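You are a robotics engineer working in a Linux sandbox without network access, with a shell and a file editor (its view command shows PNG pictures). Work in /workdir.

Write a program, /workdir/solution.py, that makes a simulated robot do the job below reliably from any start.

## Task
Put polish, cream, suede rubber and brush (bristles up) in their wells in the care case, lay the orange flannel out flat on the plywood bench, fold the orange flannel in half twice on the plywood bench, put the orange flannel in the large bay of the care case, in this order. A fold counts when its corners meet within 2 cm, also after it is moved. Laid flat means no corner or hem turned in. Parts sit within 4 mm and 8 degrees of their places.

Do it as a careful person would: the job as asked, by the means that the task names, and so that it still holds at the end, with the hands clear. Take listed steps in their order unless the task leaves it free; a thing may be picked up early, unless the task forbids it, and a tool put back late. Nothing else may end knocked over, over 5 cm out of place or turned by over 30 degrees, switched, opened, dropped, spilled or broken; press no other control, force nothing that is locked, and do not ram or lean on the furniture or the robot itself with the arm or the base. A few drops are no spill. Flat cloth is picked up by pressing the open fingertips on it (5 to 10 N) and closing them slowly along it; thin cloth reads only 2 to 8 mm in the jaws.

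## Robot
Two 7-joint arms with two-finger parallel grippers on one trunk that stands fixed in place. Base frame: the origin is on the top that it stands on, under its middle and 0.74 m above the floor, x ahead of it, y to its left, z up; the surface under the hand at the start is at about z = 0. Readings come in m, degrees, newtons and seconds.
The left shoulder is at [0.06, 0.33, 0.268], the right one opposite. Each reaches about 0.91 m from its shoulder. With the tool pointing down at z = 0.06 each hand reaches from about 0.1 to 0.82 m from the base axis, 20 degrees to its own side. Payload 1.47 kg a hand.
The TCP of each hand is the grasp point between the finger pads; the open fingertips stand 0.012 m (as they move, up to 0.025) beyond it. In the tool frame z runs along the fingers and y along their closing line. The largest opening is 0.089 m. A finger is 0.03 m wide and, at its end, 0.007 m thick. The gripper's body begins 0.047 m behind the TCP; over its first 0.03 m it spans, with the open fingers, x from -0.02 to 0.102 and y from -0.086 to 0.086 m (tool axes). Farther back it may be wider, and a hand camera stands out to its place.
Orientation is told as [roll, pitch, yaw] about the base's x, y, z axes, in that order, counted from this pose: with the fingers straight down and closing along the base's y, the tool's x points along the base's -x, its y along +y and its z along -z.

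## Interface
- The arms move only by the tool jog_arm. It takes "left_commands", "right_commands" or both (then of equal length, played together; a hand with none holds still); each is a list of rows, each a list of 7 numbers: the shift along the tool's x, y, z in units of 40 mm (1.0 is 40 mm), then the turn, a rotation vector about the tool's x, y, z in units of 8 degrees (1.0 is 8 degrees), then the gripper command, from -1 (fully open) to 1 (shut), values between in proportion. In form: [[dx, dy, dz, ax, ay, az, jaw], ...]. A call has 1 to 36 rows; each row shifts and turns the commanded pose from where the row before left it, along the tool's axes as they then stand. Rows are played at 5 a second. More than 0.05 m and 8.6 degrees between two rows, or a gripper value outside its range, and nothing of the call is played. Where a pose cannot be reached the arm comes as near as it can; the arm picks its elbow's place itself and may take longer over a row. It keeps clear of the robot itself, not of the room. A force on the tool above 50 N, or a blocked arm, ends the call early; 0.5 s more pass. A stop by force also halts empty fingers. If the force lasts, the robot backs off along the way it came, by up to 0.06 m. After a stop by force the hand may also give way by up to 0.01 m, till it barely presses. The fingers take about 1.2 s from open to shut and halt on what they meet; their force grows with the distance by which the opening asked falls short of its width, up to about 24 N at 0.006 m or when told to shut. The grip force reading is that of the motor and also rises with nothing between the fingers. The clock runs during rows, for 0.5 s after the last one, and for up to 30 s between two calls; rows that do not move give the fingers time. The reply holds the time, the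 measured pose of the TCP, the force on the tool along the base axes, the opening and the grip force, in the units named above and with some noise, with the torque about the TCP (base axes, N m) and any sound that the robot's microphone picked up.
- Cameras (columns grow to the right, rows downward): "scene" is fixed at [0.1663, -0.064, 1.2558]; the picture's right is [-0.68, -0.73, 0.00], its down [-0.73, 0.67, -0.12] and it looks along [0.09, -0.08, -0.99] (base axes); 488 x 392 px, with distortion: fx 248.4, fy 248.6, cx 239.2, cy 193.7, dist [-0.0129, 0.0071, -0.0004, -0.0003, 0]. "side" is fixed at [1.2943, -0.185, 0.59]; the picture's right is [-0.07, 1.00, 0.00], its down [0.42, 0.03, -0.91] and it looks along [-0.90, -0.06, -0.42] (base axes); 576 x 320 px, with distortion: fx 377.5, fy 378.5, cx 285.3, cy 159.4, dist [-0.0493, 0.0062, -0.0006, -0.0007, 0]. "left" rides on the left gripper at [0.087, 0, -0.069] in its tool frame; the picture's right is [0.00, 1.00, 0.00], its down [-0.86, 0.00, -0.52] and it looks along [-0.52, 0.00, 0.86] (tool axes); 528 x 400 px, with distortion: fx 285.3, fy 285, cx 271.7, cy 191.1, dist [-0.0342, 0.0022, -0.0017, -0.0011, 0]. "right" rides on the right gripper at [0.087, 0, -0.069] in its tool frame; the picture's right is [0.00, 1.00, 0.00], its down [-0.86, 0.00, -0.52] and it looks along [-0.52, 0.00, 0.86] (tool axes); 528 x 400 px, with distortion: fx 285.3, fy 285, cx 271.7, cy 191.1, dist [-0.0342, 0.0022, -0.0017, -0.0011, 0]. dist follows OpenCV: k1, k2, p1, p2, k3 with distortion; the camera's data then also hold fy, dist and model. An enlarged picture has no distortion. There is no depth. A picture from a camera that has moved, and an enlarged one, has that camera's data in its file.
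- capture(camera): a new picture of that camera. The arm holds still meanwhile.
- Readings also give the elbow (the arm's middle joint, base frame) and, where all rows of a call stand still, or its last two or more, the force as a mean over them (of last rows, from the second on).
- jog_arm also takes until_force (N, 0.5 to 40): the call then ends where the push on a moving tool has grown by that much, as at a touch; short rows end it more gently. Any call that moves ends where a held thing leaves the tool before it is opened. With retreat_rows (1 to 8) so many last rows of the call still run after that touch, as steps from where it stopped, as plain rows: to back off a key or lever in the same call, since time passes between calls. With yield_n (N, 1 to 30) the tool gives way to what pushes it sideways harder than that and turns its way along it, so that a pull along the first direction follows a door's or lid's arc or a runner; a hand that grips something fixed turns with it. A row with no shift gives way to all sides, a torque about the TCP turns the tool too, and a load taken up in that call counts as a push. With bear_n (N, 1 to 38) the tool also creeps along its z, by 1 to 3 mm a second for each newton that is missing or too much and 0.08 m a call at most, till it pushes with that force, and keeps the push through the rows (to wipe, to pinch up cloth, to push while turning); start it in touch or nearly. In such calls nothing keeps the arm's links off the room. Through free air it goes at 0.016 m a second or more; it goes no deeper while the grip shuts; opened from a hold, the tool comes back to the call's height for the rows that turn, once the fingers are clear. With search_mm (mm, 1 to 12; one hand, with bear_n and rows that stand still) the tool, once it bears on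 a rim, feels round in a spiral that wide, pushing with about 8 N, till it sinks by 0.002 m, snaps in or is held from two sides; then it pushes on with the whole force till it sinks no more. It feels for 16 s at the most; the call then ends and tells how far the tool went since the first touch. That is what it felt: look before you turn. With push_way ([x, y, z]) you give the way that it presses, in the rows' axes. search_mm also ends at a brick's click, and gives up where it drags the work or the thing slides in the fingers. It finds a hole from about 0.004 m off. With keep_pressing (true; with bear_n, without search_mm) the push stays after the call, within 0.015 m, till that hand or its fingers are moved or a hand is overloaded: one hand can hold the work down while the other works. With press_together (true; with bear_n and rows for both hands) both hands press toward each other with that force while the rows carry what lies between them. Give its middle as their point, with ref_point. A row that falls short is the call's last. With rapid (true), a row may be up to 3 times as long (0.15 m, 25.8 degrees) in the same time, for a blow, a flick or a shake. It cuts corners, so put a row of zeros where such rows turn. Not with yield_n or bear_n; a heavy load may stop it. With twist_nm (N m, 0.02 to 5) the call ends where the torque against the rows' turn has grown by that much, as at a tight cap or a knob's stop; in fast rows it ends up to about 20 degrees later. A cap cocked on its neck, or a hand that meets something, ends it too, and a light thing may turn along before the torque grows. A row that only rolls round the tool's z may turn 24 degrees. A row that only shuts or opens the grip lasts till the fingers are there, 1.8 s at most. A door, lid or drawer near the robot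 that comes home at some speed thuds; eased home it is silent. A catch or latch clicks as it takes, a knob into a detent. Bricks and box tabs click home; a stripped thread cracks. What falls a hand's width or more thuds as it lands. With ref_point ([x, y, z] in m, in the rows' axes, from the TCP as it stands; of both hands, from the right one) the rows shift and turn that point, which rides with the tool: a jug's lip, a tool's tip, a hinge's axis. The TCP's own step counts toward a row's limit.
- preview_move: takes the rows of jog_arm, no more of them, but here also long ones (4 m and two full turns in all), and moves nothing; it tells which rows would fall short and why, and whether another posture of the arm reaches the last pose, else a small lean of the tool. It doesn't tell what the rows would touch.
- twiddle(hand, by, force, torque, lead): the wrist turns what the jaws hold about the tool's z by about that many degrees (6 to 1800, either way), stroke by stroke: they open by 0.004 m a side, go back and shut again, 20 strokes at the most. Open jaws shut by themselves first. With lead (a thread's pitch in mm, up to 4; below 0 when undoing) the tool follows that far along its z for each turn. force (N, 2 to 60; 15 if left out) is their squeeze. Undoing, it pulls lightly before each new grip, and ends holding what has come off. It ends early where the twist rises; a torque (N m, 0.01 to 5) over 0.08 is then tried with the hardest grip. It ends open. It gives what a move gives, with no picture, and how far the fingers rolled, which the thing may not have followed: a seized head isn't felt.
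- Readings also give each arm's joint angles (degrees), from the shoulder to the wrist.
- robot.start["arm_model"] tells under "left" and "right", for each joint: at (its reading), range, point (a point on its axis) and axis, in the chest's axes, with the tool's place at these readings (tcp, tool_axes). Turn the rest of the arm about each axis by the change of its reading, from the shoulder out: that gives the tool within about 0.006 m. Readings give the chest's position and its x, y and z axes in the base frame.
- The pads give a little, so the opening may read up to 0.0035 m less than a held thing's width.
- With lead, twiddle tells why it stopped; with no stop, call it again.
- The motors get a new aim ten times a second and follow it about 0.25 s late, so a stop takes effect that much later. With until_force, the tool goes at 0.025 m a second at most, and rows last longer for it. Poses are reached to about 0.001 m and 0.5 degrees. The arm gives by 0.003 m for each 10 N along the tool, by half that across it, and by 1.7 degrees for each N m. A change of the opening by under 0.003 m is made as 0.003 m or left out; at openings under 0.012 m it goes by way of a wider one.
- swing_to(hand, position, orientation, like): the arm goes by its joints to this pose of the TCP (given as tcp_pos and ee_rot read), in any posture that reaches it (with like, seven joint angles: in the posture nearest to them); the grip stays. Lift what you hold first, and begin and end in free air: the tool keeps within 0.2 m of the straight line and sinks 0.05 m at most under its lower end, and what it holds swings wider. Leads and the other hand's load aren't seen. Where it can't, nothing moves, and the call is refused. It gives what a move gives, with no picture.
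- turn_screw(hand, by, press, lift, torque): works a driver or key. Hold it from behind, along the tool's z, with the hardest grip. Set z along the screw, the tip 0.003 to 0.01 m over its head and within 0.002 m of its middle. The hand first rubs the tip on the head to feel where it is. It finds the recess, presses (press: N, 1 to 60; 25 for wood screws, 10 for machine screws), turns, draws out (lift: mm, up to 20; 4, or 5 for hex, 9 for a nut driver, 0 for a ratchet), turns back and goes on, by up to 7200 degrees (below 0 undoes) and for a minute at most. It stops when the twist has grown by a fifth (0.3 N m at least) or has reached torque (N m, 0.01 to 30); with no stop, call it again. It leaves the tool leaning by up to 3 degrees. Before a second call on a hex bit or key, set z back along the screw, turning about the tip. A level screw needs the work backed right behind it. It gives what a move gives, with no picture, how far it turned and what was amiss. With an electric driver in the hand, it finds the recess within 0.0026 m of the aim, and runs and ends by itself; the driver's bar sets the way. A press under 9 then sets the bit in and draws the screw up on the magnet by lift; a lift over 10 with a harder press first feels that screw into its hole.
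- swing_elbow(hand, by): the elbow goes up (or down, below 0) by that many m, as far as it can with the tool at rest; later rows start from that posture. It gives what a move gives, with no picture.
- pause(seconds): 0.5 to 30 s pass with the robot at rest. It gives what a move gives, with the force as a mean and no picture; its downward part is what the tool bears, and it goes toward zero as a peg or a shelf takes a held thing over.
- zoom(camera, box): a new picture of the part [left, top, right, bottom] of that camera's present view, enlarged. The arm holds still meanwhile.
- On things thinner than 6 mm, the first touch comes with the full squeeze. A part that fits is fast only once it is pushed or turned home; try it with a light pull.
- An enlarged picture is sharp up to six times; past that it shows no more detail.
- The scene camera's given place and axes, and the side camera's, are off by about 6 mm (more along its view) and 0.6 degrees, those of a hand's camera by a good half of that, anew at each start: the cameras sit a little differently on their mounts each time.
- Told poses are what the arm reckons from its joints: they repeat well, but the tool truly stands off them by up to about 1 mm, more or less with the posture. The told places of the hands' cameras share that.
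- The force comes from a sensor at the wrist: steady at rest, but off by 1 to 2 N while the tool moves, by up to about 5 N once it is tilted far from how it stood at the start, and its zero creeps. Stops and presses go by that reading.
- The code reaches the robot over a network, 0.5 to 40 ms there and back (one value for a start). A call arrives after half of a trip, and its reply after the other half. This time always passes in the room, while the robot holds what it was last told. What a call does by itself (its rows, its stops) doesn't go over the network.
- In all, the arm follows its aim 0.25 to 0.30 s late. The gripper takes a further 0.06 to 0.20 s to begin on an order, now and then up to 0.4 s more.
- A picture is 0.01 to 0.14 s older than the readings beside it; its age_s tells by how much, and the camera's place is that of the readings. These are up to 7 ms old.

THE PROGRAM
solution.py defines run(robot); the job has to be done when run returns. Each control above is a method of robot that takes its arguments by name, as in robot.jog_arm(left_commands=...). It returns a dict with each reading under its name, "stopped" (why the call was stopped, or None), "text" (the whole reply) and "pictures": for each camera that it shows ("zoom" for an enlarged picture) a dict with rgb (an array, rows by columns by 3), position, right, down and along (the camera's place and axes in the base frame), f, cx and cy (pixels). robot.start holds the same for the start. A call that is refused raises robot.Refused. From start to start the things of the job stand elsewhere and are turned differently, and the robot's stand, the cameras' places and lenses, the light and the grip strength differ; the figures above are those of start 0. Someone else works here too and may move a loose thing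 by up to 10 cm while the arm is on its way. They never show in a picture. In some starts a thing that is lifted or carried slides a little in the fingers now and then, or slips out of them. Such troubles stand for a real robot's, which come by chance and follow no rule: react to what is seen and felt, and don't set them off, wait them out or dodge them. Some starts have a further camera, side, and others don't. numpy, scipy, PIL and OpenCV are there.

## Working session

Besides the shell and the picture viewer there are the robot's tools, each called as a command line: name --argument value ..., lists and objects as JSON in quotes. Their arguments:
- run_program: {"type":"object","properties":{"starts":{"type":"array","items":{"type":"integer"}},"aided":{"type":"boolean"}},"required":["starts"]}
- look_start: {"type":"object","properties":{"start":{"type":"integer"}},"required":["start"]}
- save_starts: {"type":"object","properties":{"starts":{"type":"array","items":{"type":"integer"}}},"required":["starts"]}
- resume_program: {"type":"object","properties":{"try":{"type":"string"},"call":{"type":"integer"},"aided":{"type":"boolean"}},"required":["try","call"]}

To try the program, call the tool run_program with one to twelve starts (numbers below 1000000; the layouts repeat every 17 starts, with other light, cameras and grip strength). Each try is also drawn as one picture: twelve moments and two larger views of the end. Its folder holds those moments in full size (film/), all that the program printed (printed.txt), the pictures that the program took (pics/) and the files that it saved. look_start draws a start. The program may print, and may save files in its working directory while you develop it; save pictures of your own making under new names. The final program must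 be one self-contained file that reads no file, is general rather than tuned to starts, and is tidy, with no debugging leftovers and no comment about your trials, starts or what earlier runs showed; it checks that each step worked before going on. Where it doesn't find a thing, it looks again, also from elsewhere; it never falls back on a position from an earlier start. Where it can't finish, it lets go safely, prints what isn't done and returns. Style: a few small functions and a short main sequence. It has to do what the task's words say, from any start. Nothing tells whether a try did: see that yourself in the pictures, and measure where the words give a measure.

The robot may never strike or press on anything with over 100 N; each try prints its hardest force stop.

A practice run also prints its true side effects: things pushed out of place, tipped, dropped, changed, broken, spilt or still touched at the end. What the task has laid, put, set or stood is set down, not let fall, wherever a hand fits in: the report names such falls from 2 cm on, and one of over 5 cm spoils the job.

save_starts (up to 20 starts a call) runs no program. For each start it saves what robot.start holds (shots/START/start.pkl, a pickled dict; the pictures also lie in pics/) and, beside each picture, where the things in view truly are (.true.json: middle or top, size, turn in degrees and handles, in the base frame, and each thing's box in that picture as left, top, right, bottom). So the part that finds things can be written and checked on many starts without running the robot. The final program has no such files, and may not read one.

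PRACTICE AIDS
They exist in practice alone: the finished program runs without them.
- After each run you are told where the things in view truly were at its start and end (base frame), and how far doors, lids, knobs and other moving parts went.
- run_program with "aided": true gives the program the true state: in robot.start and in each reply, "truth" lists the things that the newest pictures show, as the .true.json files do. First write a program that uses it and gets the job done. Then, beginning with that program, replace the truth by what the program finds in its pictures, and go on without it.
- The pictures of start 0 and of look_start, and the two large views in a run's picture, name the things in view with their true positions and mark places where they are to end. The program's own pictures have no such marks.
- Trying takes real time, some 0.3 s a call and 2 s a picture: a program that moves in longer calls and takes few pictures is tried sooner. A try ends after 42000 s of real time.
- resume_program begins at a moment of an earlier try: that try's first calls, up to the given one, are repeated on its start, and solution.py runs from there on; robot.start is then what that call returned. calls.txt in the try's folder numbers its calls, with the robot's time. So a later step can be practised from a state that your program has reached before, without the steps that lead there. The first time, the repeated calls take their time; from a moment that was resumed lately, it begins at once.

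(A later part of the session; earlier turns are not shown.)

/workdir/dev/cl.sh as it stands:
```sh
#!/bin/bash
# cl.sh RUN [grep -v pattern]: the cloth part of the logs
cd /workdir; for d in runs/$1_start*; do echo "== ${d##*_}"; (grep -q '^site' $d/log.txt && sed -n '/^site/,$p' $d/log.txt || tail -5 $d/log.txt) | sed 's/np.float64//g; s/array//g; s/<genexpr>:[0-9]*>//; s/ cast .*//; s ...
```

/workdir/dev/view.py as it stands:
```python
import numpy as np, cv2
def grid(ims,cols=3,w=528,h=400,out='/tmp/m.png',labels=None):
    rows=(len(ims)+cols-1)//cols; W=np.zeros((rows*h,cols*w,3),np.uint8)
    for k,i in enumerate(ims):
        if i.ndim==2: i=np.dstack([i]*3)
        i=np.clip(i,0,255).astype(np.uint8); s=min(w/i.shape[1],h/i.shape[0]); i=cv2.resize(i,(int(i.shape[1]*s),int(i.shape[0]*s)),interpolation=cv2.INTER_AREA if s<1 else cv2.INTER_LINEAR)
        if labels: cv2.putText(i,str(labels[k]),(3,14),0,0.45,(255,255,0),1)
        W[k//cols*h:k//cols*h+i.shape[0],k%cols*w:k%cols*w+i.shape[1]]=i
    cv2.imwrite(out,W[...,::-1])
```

```bash
cd /workdir; cat src/p1.py src/p2.py; cat dev/d2.py dev/dbg.py dev/cq.sh dev/g.py dev/mk.sh dev/r1.py
```

```text
"""Packs the boot-care case: the four parts into their wells, then the flannel is laid flat,
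folded twice and put in the large bay.

A pose is [x, y, z, yaw, lean about x, lean about y, jaw opening] in metres and degrees.
Its yaw is not wrapped, so it also tells how far the wrist is wound.
"""
import itertools
from collections import namedtuple

import cv2
import numpy as np
from scipy import ndimage
from scipy.optimize import least_squares
from scipy.spatial.transform import Rotation

SIDE = {"left": 1, "right": -1}
OPEN = 0.0887
UP = np.array([0.0, 0.0, 1.0])
FINGERS_DOWN = np.diag([-1.0, 1.0, -1.0])


class Unfinished(Exception):
    """A step could not be done."""


class Mishap(Exception):
    """A move or a grip went wrong; the step can be tried again."""


# ---------------------------------------------------------------- geometry

def norm(v):
    return np.linalg.norm(v, axis=-1)


def unit(v):
    return np.asarray(v, float) / np.maximum(norm(v), 1e-12)[..., None]


def heading(degrees):
    a = np.radians(degrees)
    return np.stack([np.cos(a), np.sin(a), 0 * a], -1)


def bearing(v):
    return np.degrees(np.arctan2(v[1], v[0]))


def wrap(angle, period=360):
    return (angle + period / 2) % period - period / 2


def turn(vector):
    """Rotation matrix of a rotation vector in degrees."""
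    return cv2.Rodrigues(np.radians(np.array(vector, float)))[0]


def pose(xyz, yaw, jaw=OPEN, lean=0, toward=0):
    """The fingers point `lean` degrees off the vertical, toward that bearing."""
    return np.array([*xyz, yaw, *(lean * heading(toward - 90))[:2], jaw], float)


def axes(p):
    return turn([p[4], p[5], 0]) @ turn(p[3] * UP) @ FINGERS_DOWN


def pose_of(xyz, tool, jaw):
    hinge = np.cross(-UP, tool[:, 2])
    lean = unit(hinge) * np.degrees(np.arctan2(norm(hinge), -tool[2, 2]))
    return np.array([*xyz, bearing(turn(-lean) @ -tool[:, 0]), *lean[:2], jaw])


def shifted(p, by):
    return np.r_[p[:3] + by, p[3:]]


def drawn_back(p, by):
    return shifted(p, -by * axes(p)[:, 2])


def with_jaw(p, jaw):
    return np.r_[p[:6], jaw]


def tip_length(jaw):
    """How far the fingertips stand beyond the TCP."""
    return np.interp(jaw, [0, .018, .036, .053, .071, OPEN], [.0248, .0256, .0249, .0226, .0189, .0124])


def fingertips(p):
    return p[:3] + axes(p)[:, 2] * tip_length(p[6])


# ---------------------------------------------------------------- room for the arms

UPPER_ARM, FOREARM = 0.2977, 0.3512
JOINT_LIMITS = np.array([[-120, -38, -175, 10, -150, 12, -168], [120, 110, 175, 176, 150, 170, 168]])  # off the wall
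HAND_BALLS = np.array([
    [0, 0, .005, .022], [0, .035, -.04, .035], [0, -.035, -.04, .035], [0, .015, -.09, .045],
    [0, -.015, -.09, .045], [.091, 0, -.083, .024], [.055, 0, -.11, .015], [-.04, 0, -.103, .028],
    [0, 0, -.15, .045], [0, 0, -.2, .045], [0, 0, -.255, .058]])
POST_BALLS = np.array([[x, y, z, radius]
                       for x, y, radius, top in ((.06, .33, .06, .3), (.06, -.33, .06, .3), (0, 0, .055, .7))
                       for z in np.arange(.02, top, .04)])


def posture(hand, p):
    """The joint angles for a pose with the elbow straight up, and the places of wrist, elbow and shoulder."""
    side, tool = SIDE[hand], axes(p)
    shoulder, along = np.array([0.06, 0.33 * side, 0.268]), tool[:, 2]
    heel = p[:3] - 0.247 * along
    forearm = unit((heel - shoulder) * [1, 1, 0]) - 0.5 * UP
    for _ in range(5):
        out = unit(forearm - forearm @ along * along)
        wrist = heel - 0.076 * out
        span, u = norm(wrist - shoulder), unit(wrist - shoulder)
        v = unit(UP - u[2] * u)
        foot = np.clip((UPPER_ARM**2 + span**2 - FOREARM**2) / (2 * span), -UPPER_ARM, UPPER_ARM)
        upper = foot * u + np.sqrt(UPPER_ARM**2 - foot**2) * v
        line = unit(wrist - shoulder - upper)
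        forearm = unit(line + 0.226 * (line @ v * u - line @ u * v))
    outward, across = heading(bearing(u)), heading(bearing(u) + 90)
    guess = p[3] - bearing(heel - shoulder) - 180 * side
    joints = [-side * bearing(u), bearing([upper[2], upper @ outward]) - 10.2, 0,
              22.95 + np.degrees(np.arccos(np.clip(unit(upper) @ line, -1, 1))),
              side * bearing([along @ np.cross(across, forearm), -along @ across]),
              np.degrees(np.arccos(forearm @ along)), side * (guess + wrap(bearing(out @ tool) - guess))]
    return np.array(joints), wrist, shoulder + upper, shoulder


def arm_balls(hand, p):
    """Balls (x, y, z, radius) that cover hand and arm, and the margin to the arm's own limits."""
    joints, wrist, elbow, shoulder = posture(hand, p)
    arm = np.r_[np.linspace(wrist, elbow, 5), np.linspace(elbow, shoulder, 4)[1:]]
    balls = np.r_[np.c_[p[:3] + HAND_BALLS[:, :3] @ axes(p).T, HAND_BALLS[:, 3]], np.c_[arm, [0.06] * 7 + [0.125]]]
    slack = min((joints - JOINT_LIMITS[0]).min(), (JOINT_LIMITS[1] - joints).min())
    return balls, min(0.002 * slack, 0.642 - norm(wrist - shoulder))


def gap(a, b):
    return (norm(a[:, None, :3] - b[None, :, :3]) - a[:, None, 3] - b[None, :, 3]).min()


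def room(poses):
    """Smallest margin (m) of these hands' poses to joint limits, posts, bench and each other."""
    margins, bodies = [], []
    for hand, p in poses.items():
        balls, margin = arm_balls(hand, p)
        bodies.append(balls)
        margins += [margin, gap(balls[:-6], POST_BALLS), (balls[3:, 2] - balls[3:, 3]).min()]
    return min(margins + [gap(a, b) for a, b in itertools.combinations(bodies, 2)])


def way_room(way, parts=3):
    """The same along the straight lines between each hand's poses."""
    paths = {hand: np.concatenate([np.linspace(a, b, parts + 1)[1:] for a, b in zip(poses, poses[1:])])
             for hand, poses in way.items()}
    return min(room(dict(zip(paths, poses))) for poses in zip(*paths.values()))


def wrist_yaws(hand, yaw, period=180):
    """The yaws a whole number of periods from this one that the wrist may have."""
    first = (SIDE[hand] * yaw + 60) % period - 60
    return SIDE[hand] * np.arange(first, 400, period)


# ---------------------------------------------------------------- the arms

PARK = {"left": pose([0.42, 0.48, 0.22], 180), "right": pose([0.27, -0.69, 0.2], -220)}
TRAVEL_HEIGHT = 0.135


def lifted(p):
    return shifted(p, UP * max(0, TRAVEL_HEIGHT - p[2]))


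def row(a, b):
    """The jog_arm row from pose a to pose b."""
    tool = axes(a)
    spin = Rotation.from_matrix(tool.T @ axes(b)).as_rotvec(degrees=True)
    return np.r_[tool.T @ (b[:3] - a[:3]) / 0.04, spin / 8, np.clip(1 - 2 * b[6] / OPEN, -1, 1)].tolist()


def commands(hands, path):
    """The rows of each hand along a path of (step, hand, pose)."""
    return {hand + "_commands": [row(a, b) for a, b in zip(path[:, i], path[1:, i])] for i, hand in enumerate(hands)}


class Arms:
    """Moves the hands through absolute poses and takes their cameras' pictures."""

    def __init__(self, robot):
        self.robot, self.last, self.at, self.holding = robot, robot.start, {}, set()
        self.mount = {hand: np.zeros(6) for hand in SIDE}
        self.cast = {hand: np.zeros(3) for hand in SIDE}
        for hand in SIDE:
            self.at[hand] = self.measured(hand, min(OPEN, self.width(hand)))

    def measured(self, hand, jaw):
        tool = Rotation.from_euler("xyz", self.last[hand + "_ee_rot"], degrees=True).as_matrix()
        p = pose_of(self.last[hand + "_tcp_pos"], tool @ FINGERS_DOWN, jaw)
        p[3] += 360 * SIDE[hand] * round((self.last[hand + "_joint angles"][6] - posture(hand, p)[0][6]) / 360)
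        return p

    def width(self, hand):
        return self.last[hand + "_grip_width"]

    def force(self, hand):
        return np.array(self.last[hand + "_ft_force"])

    def path(self, way, step, degrees):
        """Both hands' poses in even steps from where they are through the poses of the way."""
        path = [np.array([self.at[hand] for hand in way])]
        for goal in np.stack([np.atleast_2d(poses) for poses in way.values()], 1):
            change = goal - path[-1]
            count = np.ceil(max(norm(change[:, :3]).max() / step, norm(change[:, 3:6]).max() / degrees, 1))
            path += list(np.linspace(path[-1], goal, int(count) + 1)[1:])
        return path

    def can_go(self, way):
        """Whether the robot itself finds every pose of the way in reach."""
        try:
            return "every row is in reach" in self.robot.preview_move(**commands(way, np.array(self.path(way, 1, 50))))
        except self.robot.Refused:
            return False

    def move(self, way, step=0.04, rest=0, **options):
        """Goes straight through the poses given for each hand. False if the robot stopped early."""
        path = self.path(way, step, 7.5)
        path = np.array(path + [path[-1]] * rest)
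        for first in range(0, len(path) - 1, 36):
            piece = path[first:first + 37]
            self.last = self.robot.jog_arm(**commands(way, piece), **options)
            stopped = self.last["stopped"]
            if stopped:
                break
        if not (stopped or options) and any(norm(aim[:3] - self.last[hand + "_tcp_pos"]) > 0.003
                                            for hand, aim in zip(way, piece[-1])):
            self.last = self.robot.pause(seconds=1.0)
        for hand, aim in zip(way, piece[-1]):
            self.at[hand] = self.measured(hand, aim[6])
        return not stopped

    def feel(self, hand, force, radius_mm):
        """Bears down on a rim and feels round for the hole."""
        p = self.at[hand]
        self.last = self.robot.jog_arm(**{hand + "_commands": [row(p, p)] * 3}, bear_n=force, search_mm=radius_mm,
                                       push_way=(-axes(p)[2]).tolist())
        self.at[hand] = self.measured(hand, p[6])

    def is_at(self, hand, p):
        return norm((self.at[hand] - p)[:3]) < 0.008 and norm((self.at[hand] - p)[3:6]) < 5

    def swing(self, hand, p):
        """Takes a hand through free air to a pose, with the elbow up. False if it does not get there."""
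        if not self.is_at(hand, p):
            angles = Rotation.from_matrix(axes(p) @ FINGERS_DOWN).as_euler("xyz", degrees=True)
            try:
                self.last = self.robot.swing_to(hand=hand, position=p[:3].tolist(), orientation=angles.tolist(),
                                                like=posture(hand, p)[0].tolist())
            except self.robot.Refused:
                return False
            self.at[hand] = self.measured(hand, self.at[hand][6])
        return self.is_at(hand, p)

    def travel(self, goals):
        """Takes hands up, across and down to these poses; an idle hand parks. False if they can't get there."""
        free = [hand for hand in SIDE if hand not in self.holding]
        low = {hand: lifted(self.at[hand]) for hand in free if self.at[hand][2] < TRAVEL_HEIGHT - 0.01}
        if low and not self.move(low):
            return False
        above = [(hand, PARK[hand]) for hand in free if hand not in goals] + [(h, lifted(p)) for h, p in goals.items()]
        for stops in [above] + [list(PARK.items()) + above] * (len(goals) == 2):
            if all(self.swing(hand, p) for hand, p in stops):
                rest = {hand: p for hand, p in goals.items() if p[2] < TRAVEL_HEIGHT or p[6] != self.at[hand][6]}
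                return not rest or self.can_go(rest) and self.move(rest)
        return False

    def picture(self, hand, at=None, half=0.1):
        """A picture from a hand's camera, enlarged to `half` metres round the point `at` if given."""
        if at is None:
            picture = self.robot.capture(camera=hand)["pictures"][hand]
        else:
            tool, whole = axes(self.at[hand]), self.robot.start["pictures"].get(hand)
            whole = whole or self.picture(hand)
            seen = (at - eye(self.at[hand])) @ tool @ EYE_AXES
            middle = whole["f"] * seen[:2] / seen[2] + [whole["cx"], whole["cy"]]
            size = np.array(whole["rgb"].shape[1::-1])
            reach = size / 2 * min(1, whole["f"] * half / seen[2] / (size[1] / 2))
            middle = np.clip(middle, reach, size - reach)
            box = np.r_[middle - reach, middle + reach].round().astype(int).tolist()
            picture = self.robot.zoom(camera=hand, box=box)["pictures"]["zoom"]
        return dict(remounted(picture, self.mount[hand]), cast=self.cast[hand])


# ---------------------------------------------------------------- cameras

EYE = np.array([0.087, 0, -0.069])
EYE_AXES = np.array([[0, -0.857, -0.515], [1, 0, 0], [0, -0.515, 0.857]])


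def eye(p):
    return p[:3] + axes(p) @ EYE


def remounted(picture, error):
    """The picture with its camera shifted (m) and turned (degrees) along its own axes."""
    frame = np.c_[picture["right"], picture["down"], picture["along"]]
    right, down, along = (frame @ turn(error[3:])).T
    return dict(picture, position=picture["position"] + frame @ error[:3], right=right, down=down, along=along)


def lens(picture):
    matrix = [[picture["f"], 0, picture["cx"]], [0, picture.get("fy", picture["f"]), picture["cy"]], [0, 0, 1]]
    return np.array(matrix, float), np.array(picture.get("dist", np.zeros(5)), float)


def project(picture, points):
    matrix, (k1, k2, p1, p2, k3) = lens(picture)
    offset = points - picture["position"]
    depth = np.maximum(offset @ picture["along"], 1e-3)
    x, y = offset @ picture["right"] / depth, offset @ picture["down"] / depth
    r = np.minimum(x * x + y * y, 2.5)
    bent = [x * k + 2 * p1 * x * y + p2 * (r + 2 * x * x), y * k + p1 * (r + 2 * y * y) + 2 * p2 * x * y]
    return np.stack(bent, -1) * np.diag(matrix)[:2] + matrix[:2, 2]


def on_plane(picture, pixels, z):
    """Where the rays through these pixels meet the level plane at height z."""
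    pixels = np.asarray(pixels, float)
    flat = cv2.undistortPoints(pixels.reshape(-1, 1, 2), *lens(picture)).reshape(pixels.shape)
    rays = flat[..., :1] * picture["right"] + flat[..., 1:] * picture["down"] + picture["along"]
    return picture["position"] + rays * (z - picture["position"][2]) / np.minimum(rays[..., 2:], -1e-3)


def colours(picture, blur=1.2):
    """Per pixel: log(red/green), log(green/blue) and log(green), less the camera's colour cast."""
    logs = np.log(cv2.GaussianBlur(picture["rgb"].astype("f4"), (0, 0), blur) + 4)
    red, green, blue = np.moveaxis(logs, -1, 0)
    return np.stack([red - green, green - blue, green]) - picture["cast"][:, None, None].astype("f4")


def from_above(picture, middle, half, pitch):
    """The picture as a map of the level square round `middle`, and each map pixel's place."""
    steps = np.arange(-half, half, pitch)
    places = middle + np.dstack([*np.meshgrid(steps, steps), np.zeros((len(steps),) * 2)])
    pixels = project(picture, places).astype("f4")
    return dict(picture, rgb=cv2.remap(picture["rgb"], pixels, None, cv2.INTER_LINEAR)), places


def smoothed(mask, close, clear):
    """The mask without gaps narrower than `close` pixels and specks narrower than `clear`."""
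    for operation, size in ((cv2.MORPH_CLOSE, close), (cv2.MORPH_OPEN, clear)):
        disc = cv2.getStructuringElement(cv2.MORPH_ELLIPSE, (int(size) | 1,) * 2)
        mask = cv2.morphologyEx(mask.astype("u1"), operation, disc)
    return mask > 0


def blobs(mask, least=30):
    """The mask's connected pieces, largest first."""
    labels, count = ndimage.label(mask)
    sizes = np.bincount(labels.ravel(), minlength=count + 1)[1:]
    return [labels == i + 1 for i in np.argsort(-sizes)[:8] if sizes[i] >= least]


def border(mask):
    """The outer edge of a mask's largest piece as an index, in order round it."""
    contours, _ = cv2.findContours(mask.astype("u1"), cv2.RETR_EXTERNAL, cv2.CHAIN_APPROX_NONE)
    return tuple(max(contours, key=len)[:, 0, ::-1].T)


def rectangle(points):
    """The rectangle that best fits an outline: (x, y, yaw of the long side) and its two sides."""
    def misfit(box):
        local = (points[:, :2] * 1000 - box[:2]) @ turn(box[2] * UP)[:2, :2]
        return (np.abs(local) - box[3:] / 2).max(1)

    centre, size, yaw = cv2.minAreaRect(points[:, :2].astype("f4") * 1000)
    x, y, yaw, *size = least_squares(misfit, np.r_[centre, yaw, size], loss="cauchy").x
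    return np.array([x / 1000, y / 1000, wrap(yaw + 90 * (size[0] < size[1]), 180)]), np.sort(size)[::-1] / 1000


def view_pose(at, yaw, height, slant):
    """The camera looks at a point from this height, `slant` degrees off the vertical."""
    p = pose([0, 0, 0], yaw, OPEN, 20 - slant, yaw + 180)
    sight = heading(yaw) * np.tan(np.radians(slant)) - UP
    return shifted(p, at - sight * height - axes(p) @ EYE)


def views(arms, at, height, half=None, hands=SIDE, slants=(-28, -15, 15, 28)):
    """Yields pictures of a point from one handy place after another, each well apart from the last."""
    options = [(hand, view_pose(at, yaw, height, slant))
               for hand in hands for yaw in wrist_yaws(hand, 0, 20) for slant in slants]
    others = {**PARK, **{hand: arms.at[hand] for hand in arms.holding}}
    options = [(min(0.04, room({**others, hand: p})), hand, p) for hand, p in options if hand not in arms.holding]
    options = [(margin + 0.2 * min(0, SIDE[hand] * p[1] + 0.08), hand, p) for margin, hand, p in options if margin > 0]
    while options:
        _, hand, p = max(options, key=lambda o: o[0] - 0.02 * norm((o[2] - arms.at[o[1]])[:3])
                         - 0.00005 * norm((o[2] - arms.at[o[1]])[3:6]))
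        if arms.travel({hand: p}):
            yield arms.picture(hand, at if half else None, half)
            options = [o for o in options if norm(eye(o[2]) - eye(p)) > 0.45 * height]
        else:
            options = [o for o in options if o[1] != hand or norm((o[2] - p)[:3]) > 0.05 or abs(o[2][3] - p[3]) > 45]


import traceback
FILM=[]
def tr(): return TRUTH.get('orange flannel')
def corners(): return np.array(tr()['own_corners']) if tr() else np.zeros((4,3))
def keep(im,tag):
    im=im.copy(); cv2.putText(im,tag,(3,im.shape[0]-8),0,0.7*im.shape[0]/330,(255,255,255),2); cv2.imwrite('f%02d.jpg'%len(FILM),im[...,::-1]); FILM.append(tag)
def truth_text():
    if not tr(): return ''
    C=corners(); o=tr()['lies_open']; g=sorted(round(1000*norm(C[i]-C[j])) for i,j in itertools.combinations(range(4),2))
    if 0.4<o<0.6 and g[1]<70:
        P=sorted(itertools.combinations(range(4),2),key=lambda p:norm(C[p[0]]-C[p[1]]))[:2]; P.sort(key=lambda p:-C[p[0]][1])
        return 'open %.2f top-low %s'%(o,[(np.sign(C[j][2]-C[i][2]+1e-6)*(C[j]-C[i])*1000).round().astype(int).tolist() for i,j in P])
    if g[-1]<70: return 'open %.2f G %d %s'%(o,g[-1],np.c_[((C-C.mean(0))@turn(45*UP))[:,:2]*1000,C[:,2]*1000].round().astype(int).tolist())
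    return 'open %.2f g %s z %s'%(o,g[:2],(C[:,2]*1000).round().astype(int).tolist())
LASTF=[None]
_fi=flannel_in
def flannel_in(picture,middle,half,case):
    r=_fi(picture,middle,half,case); LASTF[0]=(picture,middle,r); return r
def show(tag):
    picture,middle,r=LASTF[0]
    if r is None: keep(picture['rgb'],tag+' none'); return
    half=max(0.12,r.size[0]*0.68); plan,pl=from_above(picture,r.middle+0.002*UP,half,half/165); im=plan['rgb'].copy(); px=lambda q:tuple(((q-pl[0,0])[:2]/(half/165)).round().astype(int).tolist())
    if tr():
        for i,k in enumerate(on_plane(picture,project(picture,corners()),0.002)): cv2.circle(im,px(k),3,(0,255,255),1)
    for t in r.tips[:6]: cv2.putText(im,'%.0f'%t.doubt,px(t.at-0.012*heading(t.into)),0,0.5,(255,255,255),1)
    n=len(FILM); keep(im,'%d %s %.2f'%(n,tag,tr()['lies_open'] if tr() else 0)); pickle.dump((picture,tr(),middle),open('top_%02d%s.pkl'%(n,tag),'wb'))
    log('#%d %s t%.0f'%(n,tag,ARMS[0].robot.clock),(r.size*1000).round().astype(int).tolist(),'dent %.0f'%(r.dent*1000),[k for k in range(3) if has_shape(r,k)],truth_text())
_ff=find_flannel
def find_flannel(*a):
    r=_ff(*a); show('f')
    if len(FILM)>LIMIT: raise Unfinished('practice limit')
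    return r
LIMIT=20
_sc=second_grips
def second_grips(*a): r=_sc(*a); show('k'); log('   seconds',[round(t.doubt) for t in r]); return r
def mishap_logged(name):
    f=globals()[name]
    def g(*a):
        log(name,a[3] if len(a)>3 else '')
        try: return f(*a)
        except Mishap as e:
            tb=traceback.extract_tb(e.__traceback__); log('  MISHAP t%.0f'%ARMS[0].robot.clock,'>'.join('%s:%d'%(t.name,t.lineno) for t in tb[1:] if t.name!='g'),[a[0].width(h) for h in SIDE]); raise
    globals()[name]=g
for _n in ('flatten','fold_once','fold_again','put_in_bay'): mishap_logged(_n)
_pi=pinch
NP=[0]
_pr=press
def press(arms,poses,f):
    if f==6 and NP[0]: log('   again',{h[0]:arms.width(h) for h in poses},W0)
    NP[0]+=1; _pr(arms,poses,f)
W0={}
_mv2=Arms.move
def _m2(s,way,*a,**k):
    r=_mv2(s,way,*a,**k)
    if k.get('bear_n')==7: W0.update({h[0]:s.width(h) for h in way})
    return r
Arms.move=_m2
def pinch(arms,poses,*a): NP[0]=0; _pi(arms,poses,*a); log('   pinched',{h[0]:arms.width(h) for h in poses})
_st=stretch
def stretch(arms,s): r=_st(arms,s); log('   span %.3f'%r); return r
_lo=lay_out
_up=unpin
def unpin(a,w,b=0):
    _up(a,w,b)
_pn=pin
def pin(a,w):
    _pn(a,w); log('   pin z',[round(1000*fingertips(a.at[h])[2],1) for h in a.holding],[a.width(h) for h in a.holding])
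def lay_out(a,s,h,sure): log('   EDGE' if sure else '   bench'); _lo(a,s,h,sure)
_be=begin
def begin(arms,o):
    r=_be(arms,o)
    if r is None: log('   no plan',{h:len(x) for h,x in o.items()})
    return r
_lc=lower_corner; NL=[0]
def lower_corner(picture,hand,guess,case):
    r=_lc(picture,hand,guess,case); C=corners(); c=C[np.argmin(norm(C-guess))]; NL[0]+=1; pickle.dump((picture,hand,guess,case,c),open('low%02d.pkl'%NL[0],'wb'))
    log('   low',hand[0],c.round(3).tolist(),None if r is None else ((r-c)[:2]*1000).round().tolist()); return r
_fs=find_site
def find_site(arms,case):
    r=_fs(arms,case); c=np.array(TRUTH['wooden care case']['centre']) if 'wooden care case' in TRUTH else np.r_[case[:2]-[0,0.1],0]
    log('site',case.round(3),'edge err out/along',((r.edge-c-[0.1005,0.5675,0])@turn(45*UP)*1000)[:2].round(1),'front err %.1f'%(1000*(r.place[0]+FRONT-c[0]-0.155)),'cast',arms.cast,'mount',arms.mount); return r
_gf=grip_faces
def grip_faces(arms,*a): r=_gf(arms,*a); log('   faces',arms.width('left'),arms.force('left')); return r
_run=run
def run(robot):
    _run(robot); log('END t%.0f'%ARMS[0].robot.clock,truth_text())
import builtins, pickle
np.set_printoptions(precision=4, suppress=True, linewidth=200)
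_log=open('log.txt','w')
def log(*a): builtins.print(*a,file=_log,flush=True)
TRUTH={}
class Spy:
    def __init__(s,r):
        s.r=r; s.start=r.start; s.Refused=r.Refused; s.clock=0; TRUTH.update({t['name']:t for t in r.start.get('truth',[])})
    def __getattr__(s,n):
        def f(**kw):
            o=getattr(s.r,n)(**kw); TRUTH.update({t['name']:t for t in o.get('truth',[])}); s.clock=o.get('clock',s.clock)
            if o.get('stopped') and 'until_force' not in kw and 'search_mm' not in kw: log('  STOP t',s.clock,o['stopped'][:100],n,{k:v for k,v in kw.items() if 'commands' not in k},[o[h+'_joint angles'] for h in SIDE])
            if n=='swing_to' and np.abs(np.array(o[kw['hand']+'_joint angles'])-kw['like']).max()>15: log('  POSTURE',kw['hand'],np.round(kw['position'],2),np.round(kw['like']),o[kw['hand']+'_joint angles'])
            return o
        return f
_move=Arms.move
def _m(s,way,*a,**kw):
    ok=_move(s,way,*a,**kw)
    for h,w in way.items():
        e=s.at[h]-np.atleast_2d(w)[-1]
        if ok and 'bear_n' not in kw and (norm(e[:3])>0.007 or norm(e[3:6])>2.5): log('  SHORT t',s.last['clock'],h,np.atleast_2d(w)[-1],e,s.last[h+'_joint angles'],s.last[h+'_ft_force'],s.last['text'][:200].split('clock')[0])
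    return ok
Arms.move=_m
def traced(name,fmt):
    f=globals()[name]
    def g(*a,**k):
        r=f(*a,**k)
        try: log(name,'t=%.0f'%(ARMS[0].last['clock']),fmt(r,*a))
        except Exception as e: log(name,'fmt error',repr(e))
        return r
    globals()[name]=g
ARMS=[]
_init=Arms.__init__
def _i(s,r): _init(s,Spy(r)); ARMS.append(s)
Arms.__init__=_i
TN={'polish':'red polish tin','cream':'blue cream jar','rubber':'grey suede rubber','brush':'shoe brush'}
_on=outline_near
NF=[0]
def outline_near(name,picture,place,within):
    r=_on(name,picture,place,within)
    if r is None: NF[0]+=1; log('  no outline',name,NF[0]); pickle.dump((name,picture,place),open('fail%d.pkl'%NF[0],'wb'))
    return r
_tr=Arms.travel
def _t(s,goals,*a):
    r=_tr(s,goals,*a)
    if not r: log('  no travel t',s.last['clock'],{h:p[:6].round(2).tolist() for h,p in goals.items()})
    return r
Arms.travel=_t
def terr(n,m):
    t=TRUTH.get(TN[n]); return ((m-t['centre'])*1e3).round(1).tolist()+[t['tilt']] if t else None
_feel=Arms.feel
def _f(s,h,*a): z=s.at[h].copy(); _feel(s,h,*a); log('  feel',((s.at[h]-z)[:3]*1e3).round(1),s.last['text'][:160].split('clock')[0].strip())
Arms.feel=_f
traced('measure_part',lambda r,a,n,p,c:(n,r and (r[0].round(3).tolist(),round(tilt(r[1][:,2])),terr(n,r[0]))))
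traced('approach',lambda r,a,n,pl:'%s %s %s of %d'%(r[0],r[1][:6].round(2).tolist(),r[2][3:6].round(0),len(pl)))
traced('still_there',lambda r,p,n,pt:bool(r))
traced('case_still_at',lambda r,p,c:(r,r or pickle.dump((p,c),open('case%.0f.pkl'%ARMS[0].last['clock'],'wb'))))
traced('pick',lambda r,a,h,g,w:(r,a.width(h)))
_bo=back_off
def back_off(arms,hand,jaw): log('  release at',arms.at[hand][:3],arms.force(hand),arms.width(hand)); _bo(arms,hand,jaw)
#!/bin/bash
# cq.sh RUN [extra grep -v]: compact cloth log
cd /workdir; dev/cl.sh $1 "^   (low|again|seconds|pinched|span)|flatten F|SHORT|POSTURE| k t|^site|no travel|${2:-^zzz}" | sed 's/stopped in row.*left the tool.*/left the tool/; s/:[0-9]*>/>/g; s/ open / /; s/ dent / d/; s/ f t/ t/' | tr '\n' ' ' | sed 's/#/\n#/g; s/==/\n==/g; s/  */ /g'; echo
import sys,glob,cv2; sys.path.insert(0,'/workdir/dev')
from view import grid
F=[]
for a in sys.argv[3:]:
    run,nums=a.split(':'); F+=['/workdir/runs/%s/f%02d.jpg'%(run,int(n)) for n in nums.split(',')]
w=int(sys.argv[2]); grid([cv2.imread(f)[...,::-1] for f in F],int(sys.argv[1]),w,w)
#!/bin/bash
cd /workdir; cat src/p*.py dev/dbg.py "$@" > solution.py; python -c "import ast;ast.parse(open('solution.py').read())"
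def pack_parts(arms):
    case=find_case(arms,np.array(TRUTH['wooden care case']['centre'])*[1,1,0]+[0,0.1,0] if 'wooden care case' in TRUTH else None); return case
```

```bash
cd /workdir; ls runs/047_start0; python dev/g.py 4 400 047_start0:4,5,6,7 047_start1:4,5,6,7 047_start4:4,5,6,7 047_start8:12,13,14,15; sh dev/cq.sh 047 | head -150
```

```text
calls.txt
f00.jpg
f01.jpg
f02.jpg
f03.jpg
f04.jpg
f05.jpg
f06.jpg
f07.jpg
f08.jpg
f09.jpg
film
film.png
log.txt
low01.pkl
low02.pkl
low03.pkl
low04.pkl
pics
printed.txt
solution.py
top_00f.pkl
top_01k.pkl
top_02f.pkl
top_03f.pkl
top_04f.pkl
top_05f.pkl
top_06f.pkl
top_07f.pkl
top_08f.pkl
top_09f.pkl

== start0 
#0 t266 [208,175] d64 [] 0.27 g [98,110] z [1,1,11,5] bench 
#2 t343 [301,264] d21 [] 0.87 g [254,254] z [1,2,1,2] EDGE 
#3 t391 [298,236] d15 [] 0.81 g [239,246] z [-59,-72,1,1] 
#4 t422 [299,299] d8 [0] 1.00 g [293,295] z [1,1,1,1] fold_once pin z [(3.9),(12.0)] [0.0024,0.0024] 
#5 t493 [302,150] d9 [1] 0.51 top-low [[24,4,5],[-5,0,2]] fold_again 
#6 t514 [299,150] d8 [1] 0.51 top-low [[21,-14,2],[-4,2,2]] faces 0.0027 [ 0.6 0.3 -0.3] pin z [(7.9)] [0.0024] 
#7 t542 [154,153] d7 [2] 0.27 g [5,15] z [13,3,1,32] put_in_bay 
#8 t564 [152,152] d7 [2] 0.27 g [3,15] z [13,3,1,32] faces 0.0044 [ 0.6 -0.2 1.8] 
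#9 t626 [150,149] d6 [2] 0.25 g [4,13] z [30,20,18,50] END t629 0.25 g [4,13] z [30,20,18,50] 
== start1 
#0 t291 [226,158] d62 [] 0.26 g [95,114] z [13,1,1,2] bench 
#2 t375 [297,270] d26 [] 0.88 g [246,255] z [5,2,1,2] EDGE 
#3 t420 [299,229] d11 [] 0.78 g [240,247] z [-65,-72,1,1] 
#4 t451 [300,298] d8 [0] 1.00 g [293,294] z [1,2,1,1] fold_once pin z [(4.7),(4.0)] [0.0023,0.0023] 
#5 t524 [307,149] d17 [] 0.50 top-low [[47,2,3],[-14,0,2]] bench 
#6 t585 [302,124] d25 [] 0.37 g [44,128] z [5,1,1,2] bench 
#8 t671 [298,254] d22 [] 0.82 g [198,202] z [2,1,1,4] EDGE 
#9 t721 [296,225] d32 [] 0.76 g [200,245] z [1,-72,-70,1] 
#10 t750 [300,297] d32 [] 0.97 g [242,271] z [1,1,2,1] EDGE 
#11 t829 [301,231] d53 [] 0.72 g [240,258] z [-61,3,32,-103] 
#12 t859 [300,300] d11 [0] 0.99 g [281,288] z [4,3,3,23] fold_once pin z [(4.2),(4.0)] [0.0023,0.002] 
#13 t936 [304,147] d13 [1] 0.49 top-low [[13,-1,1],[-10,14,13]] fold_again 
#14 t960 [306,148] d15 [] 0.50 top-low [[10,-9,6],[1,17,13]] 
#15 t978 [305,148] d13 [1] 0.49 top-low [[11,-8,6],[1,17,13]] faces 0.0029 [-2.1 -1.1 1.9] pin z [(7.0)] [0.0029] 
#16 t1007 [155,150] d8 [2] 0.26 G 23 [[-4,-11,14],[-6,7,17],[-1,-3,1],[11,7,11]] put_in_bay 
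#17 t1030 [154,150] d8 [2] 0.26 G 24 [[6,11,6],[6,-7,10],[-3,2,-10],[-9,-5,7]] 
#18 t1049 [153,150] d7 [2] 0.26 G 25 [[6,11,6],[6,-7,10],[-4,3,-11],[-9,-7,7]] faces 0.0049 [-3.2 -1.6 6.5] 
#19 t1108 [148,147] d10 [2] 0.25 G 21 [[-5,10,23],[6,-3,28],[2,4,18],[-3,-11,24]] END t1112 0.25 G 21 [[-5,10,23],[6,-3,28],[2,4,18],[-3,-11,24]] 
== start10 
#0 t322 [226,179] d79 [] 0.32 g [88,106] z [1,2,1,4] bench 
#2 t436 [353,121] d66 [] 0.28 g [19,121] z [1,2,1,5] bench 
#4 t546 [271,236] d89 [] 0.55 g [152,186] z [1,22,1,1] EDGE 
#5 t634 [275,185] d69 [] 0.53 g [147,161] z [1,6,16,-7] 
#6 t667 [284,280] d59 [] 0.72 g [162,175] z [1,6,8,8] bench 
#8 t751 [320,143] d57 [] 0.37 g [92,123] z [1,1,1,11] EDGE 
#9 t832 [302,233] d18 [] 0.78 g [236,258] z [1,1,-57,-74] 
#10 t862 [305,291] d21 [] 0.93 g [268,284] z [1,1,5,1] EDGE 
#11 t912 [298,223] d7 [] 0.77 g [239,241] z [-73,-73,1,10] 
#12 t942 [303,300] d22 [] 0.98 g [274,290] z [36,-5,1,11] flatten True 
#13 t984 [218,165] d80 [] 0.26 g [32,71] z [1,3,1,1] no plan {'left': 6} no plan {'left': 4} bench 
#15 t1098 [254,248] d80 [] 0.53 g [102,106] z [1,1,1,1] no plan {'left': 6} bench 
#17 t1183 [291,224] d95 [] 0.50 g [85,188] z [33,3,1,14] EDGE 
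#18 t1256 [260,206] d101 [] 0.43 g [111,160] z [1,-8,1,-14] 
#19 t1291 [305,209] d83 [] 0.46 g [123,163] z [1,4,1,11] STOP t 1364.1 left the tool MISHAP t1364 flatten>spread>hang_up>go:1088 [0.0,0.0032] 
#21 t1385 [256,157] d84 [] 0.32 g [32,57] z [1,16,12,1] END t1388 0.32 g [32,57] z [1,16,12,1] 
== start4 
#0 t326 [194,187] d56 [] 0.33 g [97,112] z [1,2,23,3] bench 
#2 t410 [298,280] d36 [] 0.89 g [244,267] z [1,2,1,1] EDGE 
#3 t455 [299,236] d12 [] 0.81 g [240,251] z [-59,-72,1,13] 
#4 t486 [300,299] d7 [0] 1.00 g [292,292] z [0,11,1,3] fold_once pin z [(6.4),(4.2)] [0.0029,0.0023] 
#5 t559 [303,150] d12 [1] 0.50 top-low [[-41,0,1],[-5,4,2]] fold_again 
#6 t580 [302,150] d14 [1] 0.51 top-low [[-28,29,3],[-2,7,2]] 
#7 t598 [302,149] d17 [] 0.50 top-low [[-28,30,7],[-1,7,2]] 
#8 t616 [301,149] d27 [] 0.50 top-low [[-24,33,15],[-1,6,2]] MISHAP t616 fold_again>slide_to_edge:1367 [0.0888,0.04] 
#9 t620 [301,149] d26 [] 0.50 top-low [[-24,33,15],[-1,6,2]] flatten True 
#10 t667 [246,163] d65 [] 0.35 g [87,103] z [1,1,2,13] EDGE END t782 0.24 g [68,94] z [-729,-739,-739,-739] 
== start5 
#0 t309 [203,177] d71 [] 0.27 g [98,120] z [1,2,1,4] bench 
#2 t392 [294,257] d40 [] 0.78 g [179,206] z [1,1,3,6] bench 
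#3 t448 [310,236] d31 [] 0.76 g [186,193] z [1,2,2,8] EDGE 
#4 t503 [296,220] d31 [] 0.76 g [214,233] z [1,1,-78,-73] 
#5 t533 [301,300] d27 [] 1.00 g [267,269] z [1,1,1,1] EDGE 
#6 t582 [301,239] d29 [] 0.83 g [223,244] z [1,1,-58,-57] 
#7 t612 [301,300] d26 [] 1.00 g [267,269] z [1,1,1,1] EDGE 
#8 t663 [300,239] d26 [] 0.83 g [223,242] z [1,1,-58,-57] 
#9 t692 [301,300] d26 [] 1.00 g [268,269] z [1,1,1,1] EDGE 
#10 t747 [301,239] d27 [] 0.83 g [223,242] z [1,1,-58,-57] 
#11 t777 [301,301] d25 [] 1.00 g [268,270] z [2,1,1,1] flatten True 
#12 t824 [183,174] d42 [] 0.28 g [31,87] z [11,3,1,4] no plan {'left': 6} bench 
#14 t932 [276,121] d69 [] 0.27 g [48,66] z [1,1,1,3] bench 
#16 t1048 [262,151] d58 [] 0.29 g [57,134] z [1,8,1,1] bench 
#18 t1149 [298,229] d82 [] 0.54 g [103,199] z [1,1,58,3] bench 
#20 t1287 [246,228] d62 [] 0.50 g [156,166] z [12,1,-43,7] END t1290 0.50 g [156,166] z [12,1,-43,7] 
== start8 
#0 t276 [234,159] d72 [] 0.29 g [104,110] z [7,2,6,5] bench 
#2 t370 [269,217] d73 [] 0.45 g [97,112] z [2,2,1,4] bench 
#4 t487 [270,240] d48 [] 0.65 g [141,195] z [1,1,6,20] EDGE 
#5 t536 [293,229] d10 [] 0.79 g [236,249] z [12,15,-65,-58] 
#6 t566 [298,296] d9 [0] 1.00 g [290,292] z [5,3,1,1] fold_once EDGE 
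#7 t641 [296,236] d5 [] 0.84 g [237,245] z [5,6,-57,-55] 
#8 t670 [298,295] d11 [0] 0.99 g [288,290] z [5,1,1,1] fold_once EDGE 
#9 t755 [295,237] d7 [] 0.82 g [237,245] z [5,2,-57,-57] 
#10 t785 [298,297] d10 [0] 1.00 g [290,291] z [4,1,1,1] fold_once EDGE 
#11 t868 [297,237] d5 [] 0.85 g [238,245] z [6,5,-58,-55] 
#12 t897 [298,296] d9 [0] 1.00 g [290,291] z [5,1,1,1] fold_once pin z [(3.4),(4.6)] [0.0025,0.0025] 
#13 t963 [304,150] d10 [1] 0.52 top-low [[-7,-4,1],[-30,13,2]] fold_again 
#14 t987 [300,150] d12 [1] 0.51 top-low [[-5,4,11],[-13,30,2]] 
#15 t1005 [299,149] d19 [] 0.51 top-low [[5,15,24],[-13,30,2]] 
#16 t1021 [297,150] d31 [] 0.50 top-low [[7,15,24],[-12,30,2]] MISHAP t1021 fold_again>slide_to_edge:1367 [0.0887,0.0395] 
#17 t1024 [297,150] d30 [] 0.50 top-low [[7,15,24],[-12,30,2]] flatten True 
#18 t1063 [234,179] d73 [] 0.33 g [47,59] z [1,1,2,6] EDGE END t1204 0.35 g [76,152] z [-733,-725,-731,-720] 
```

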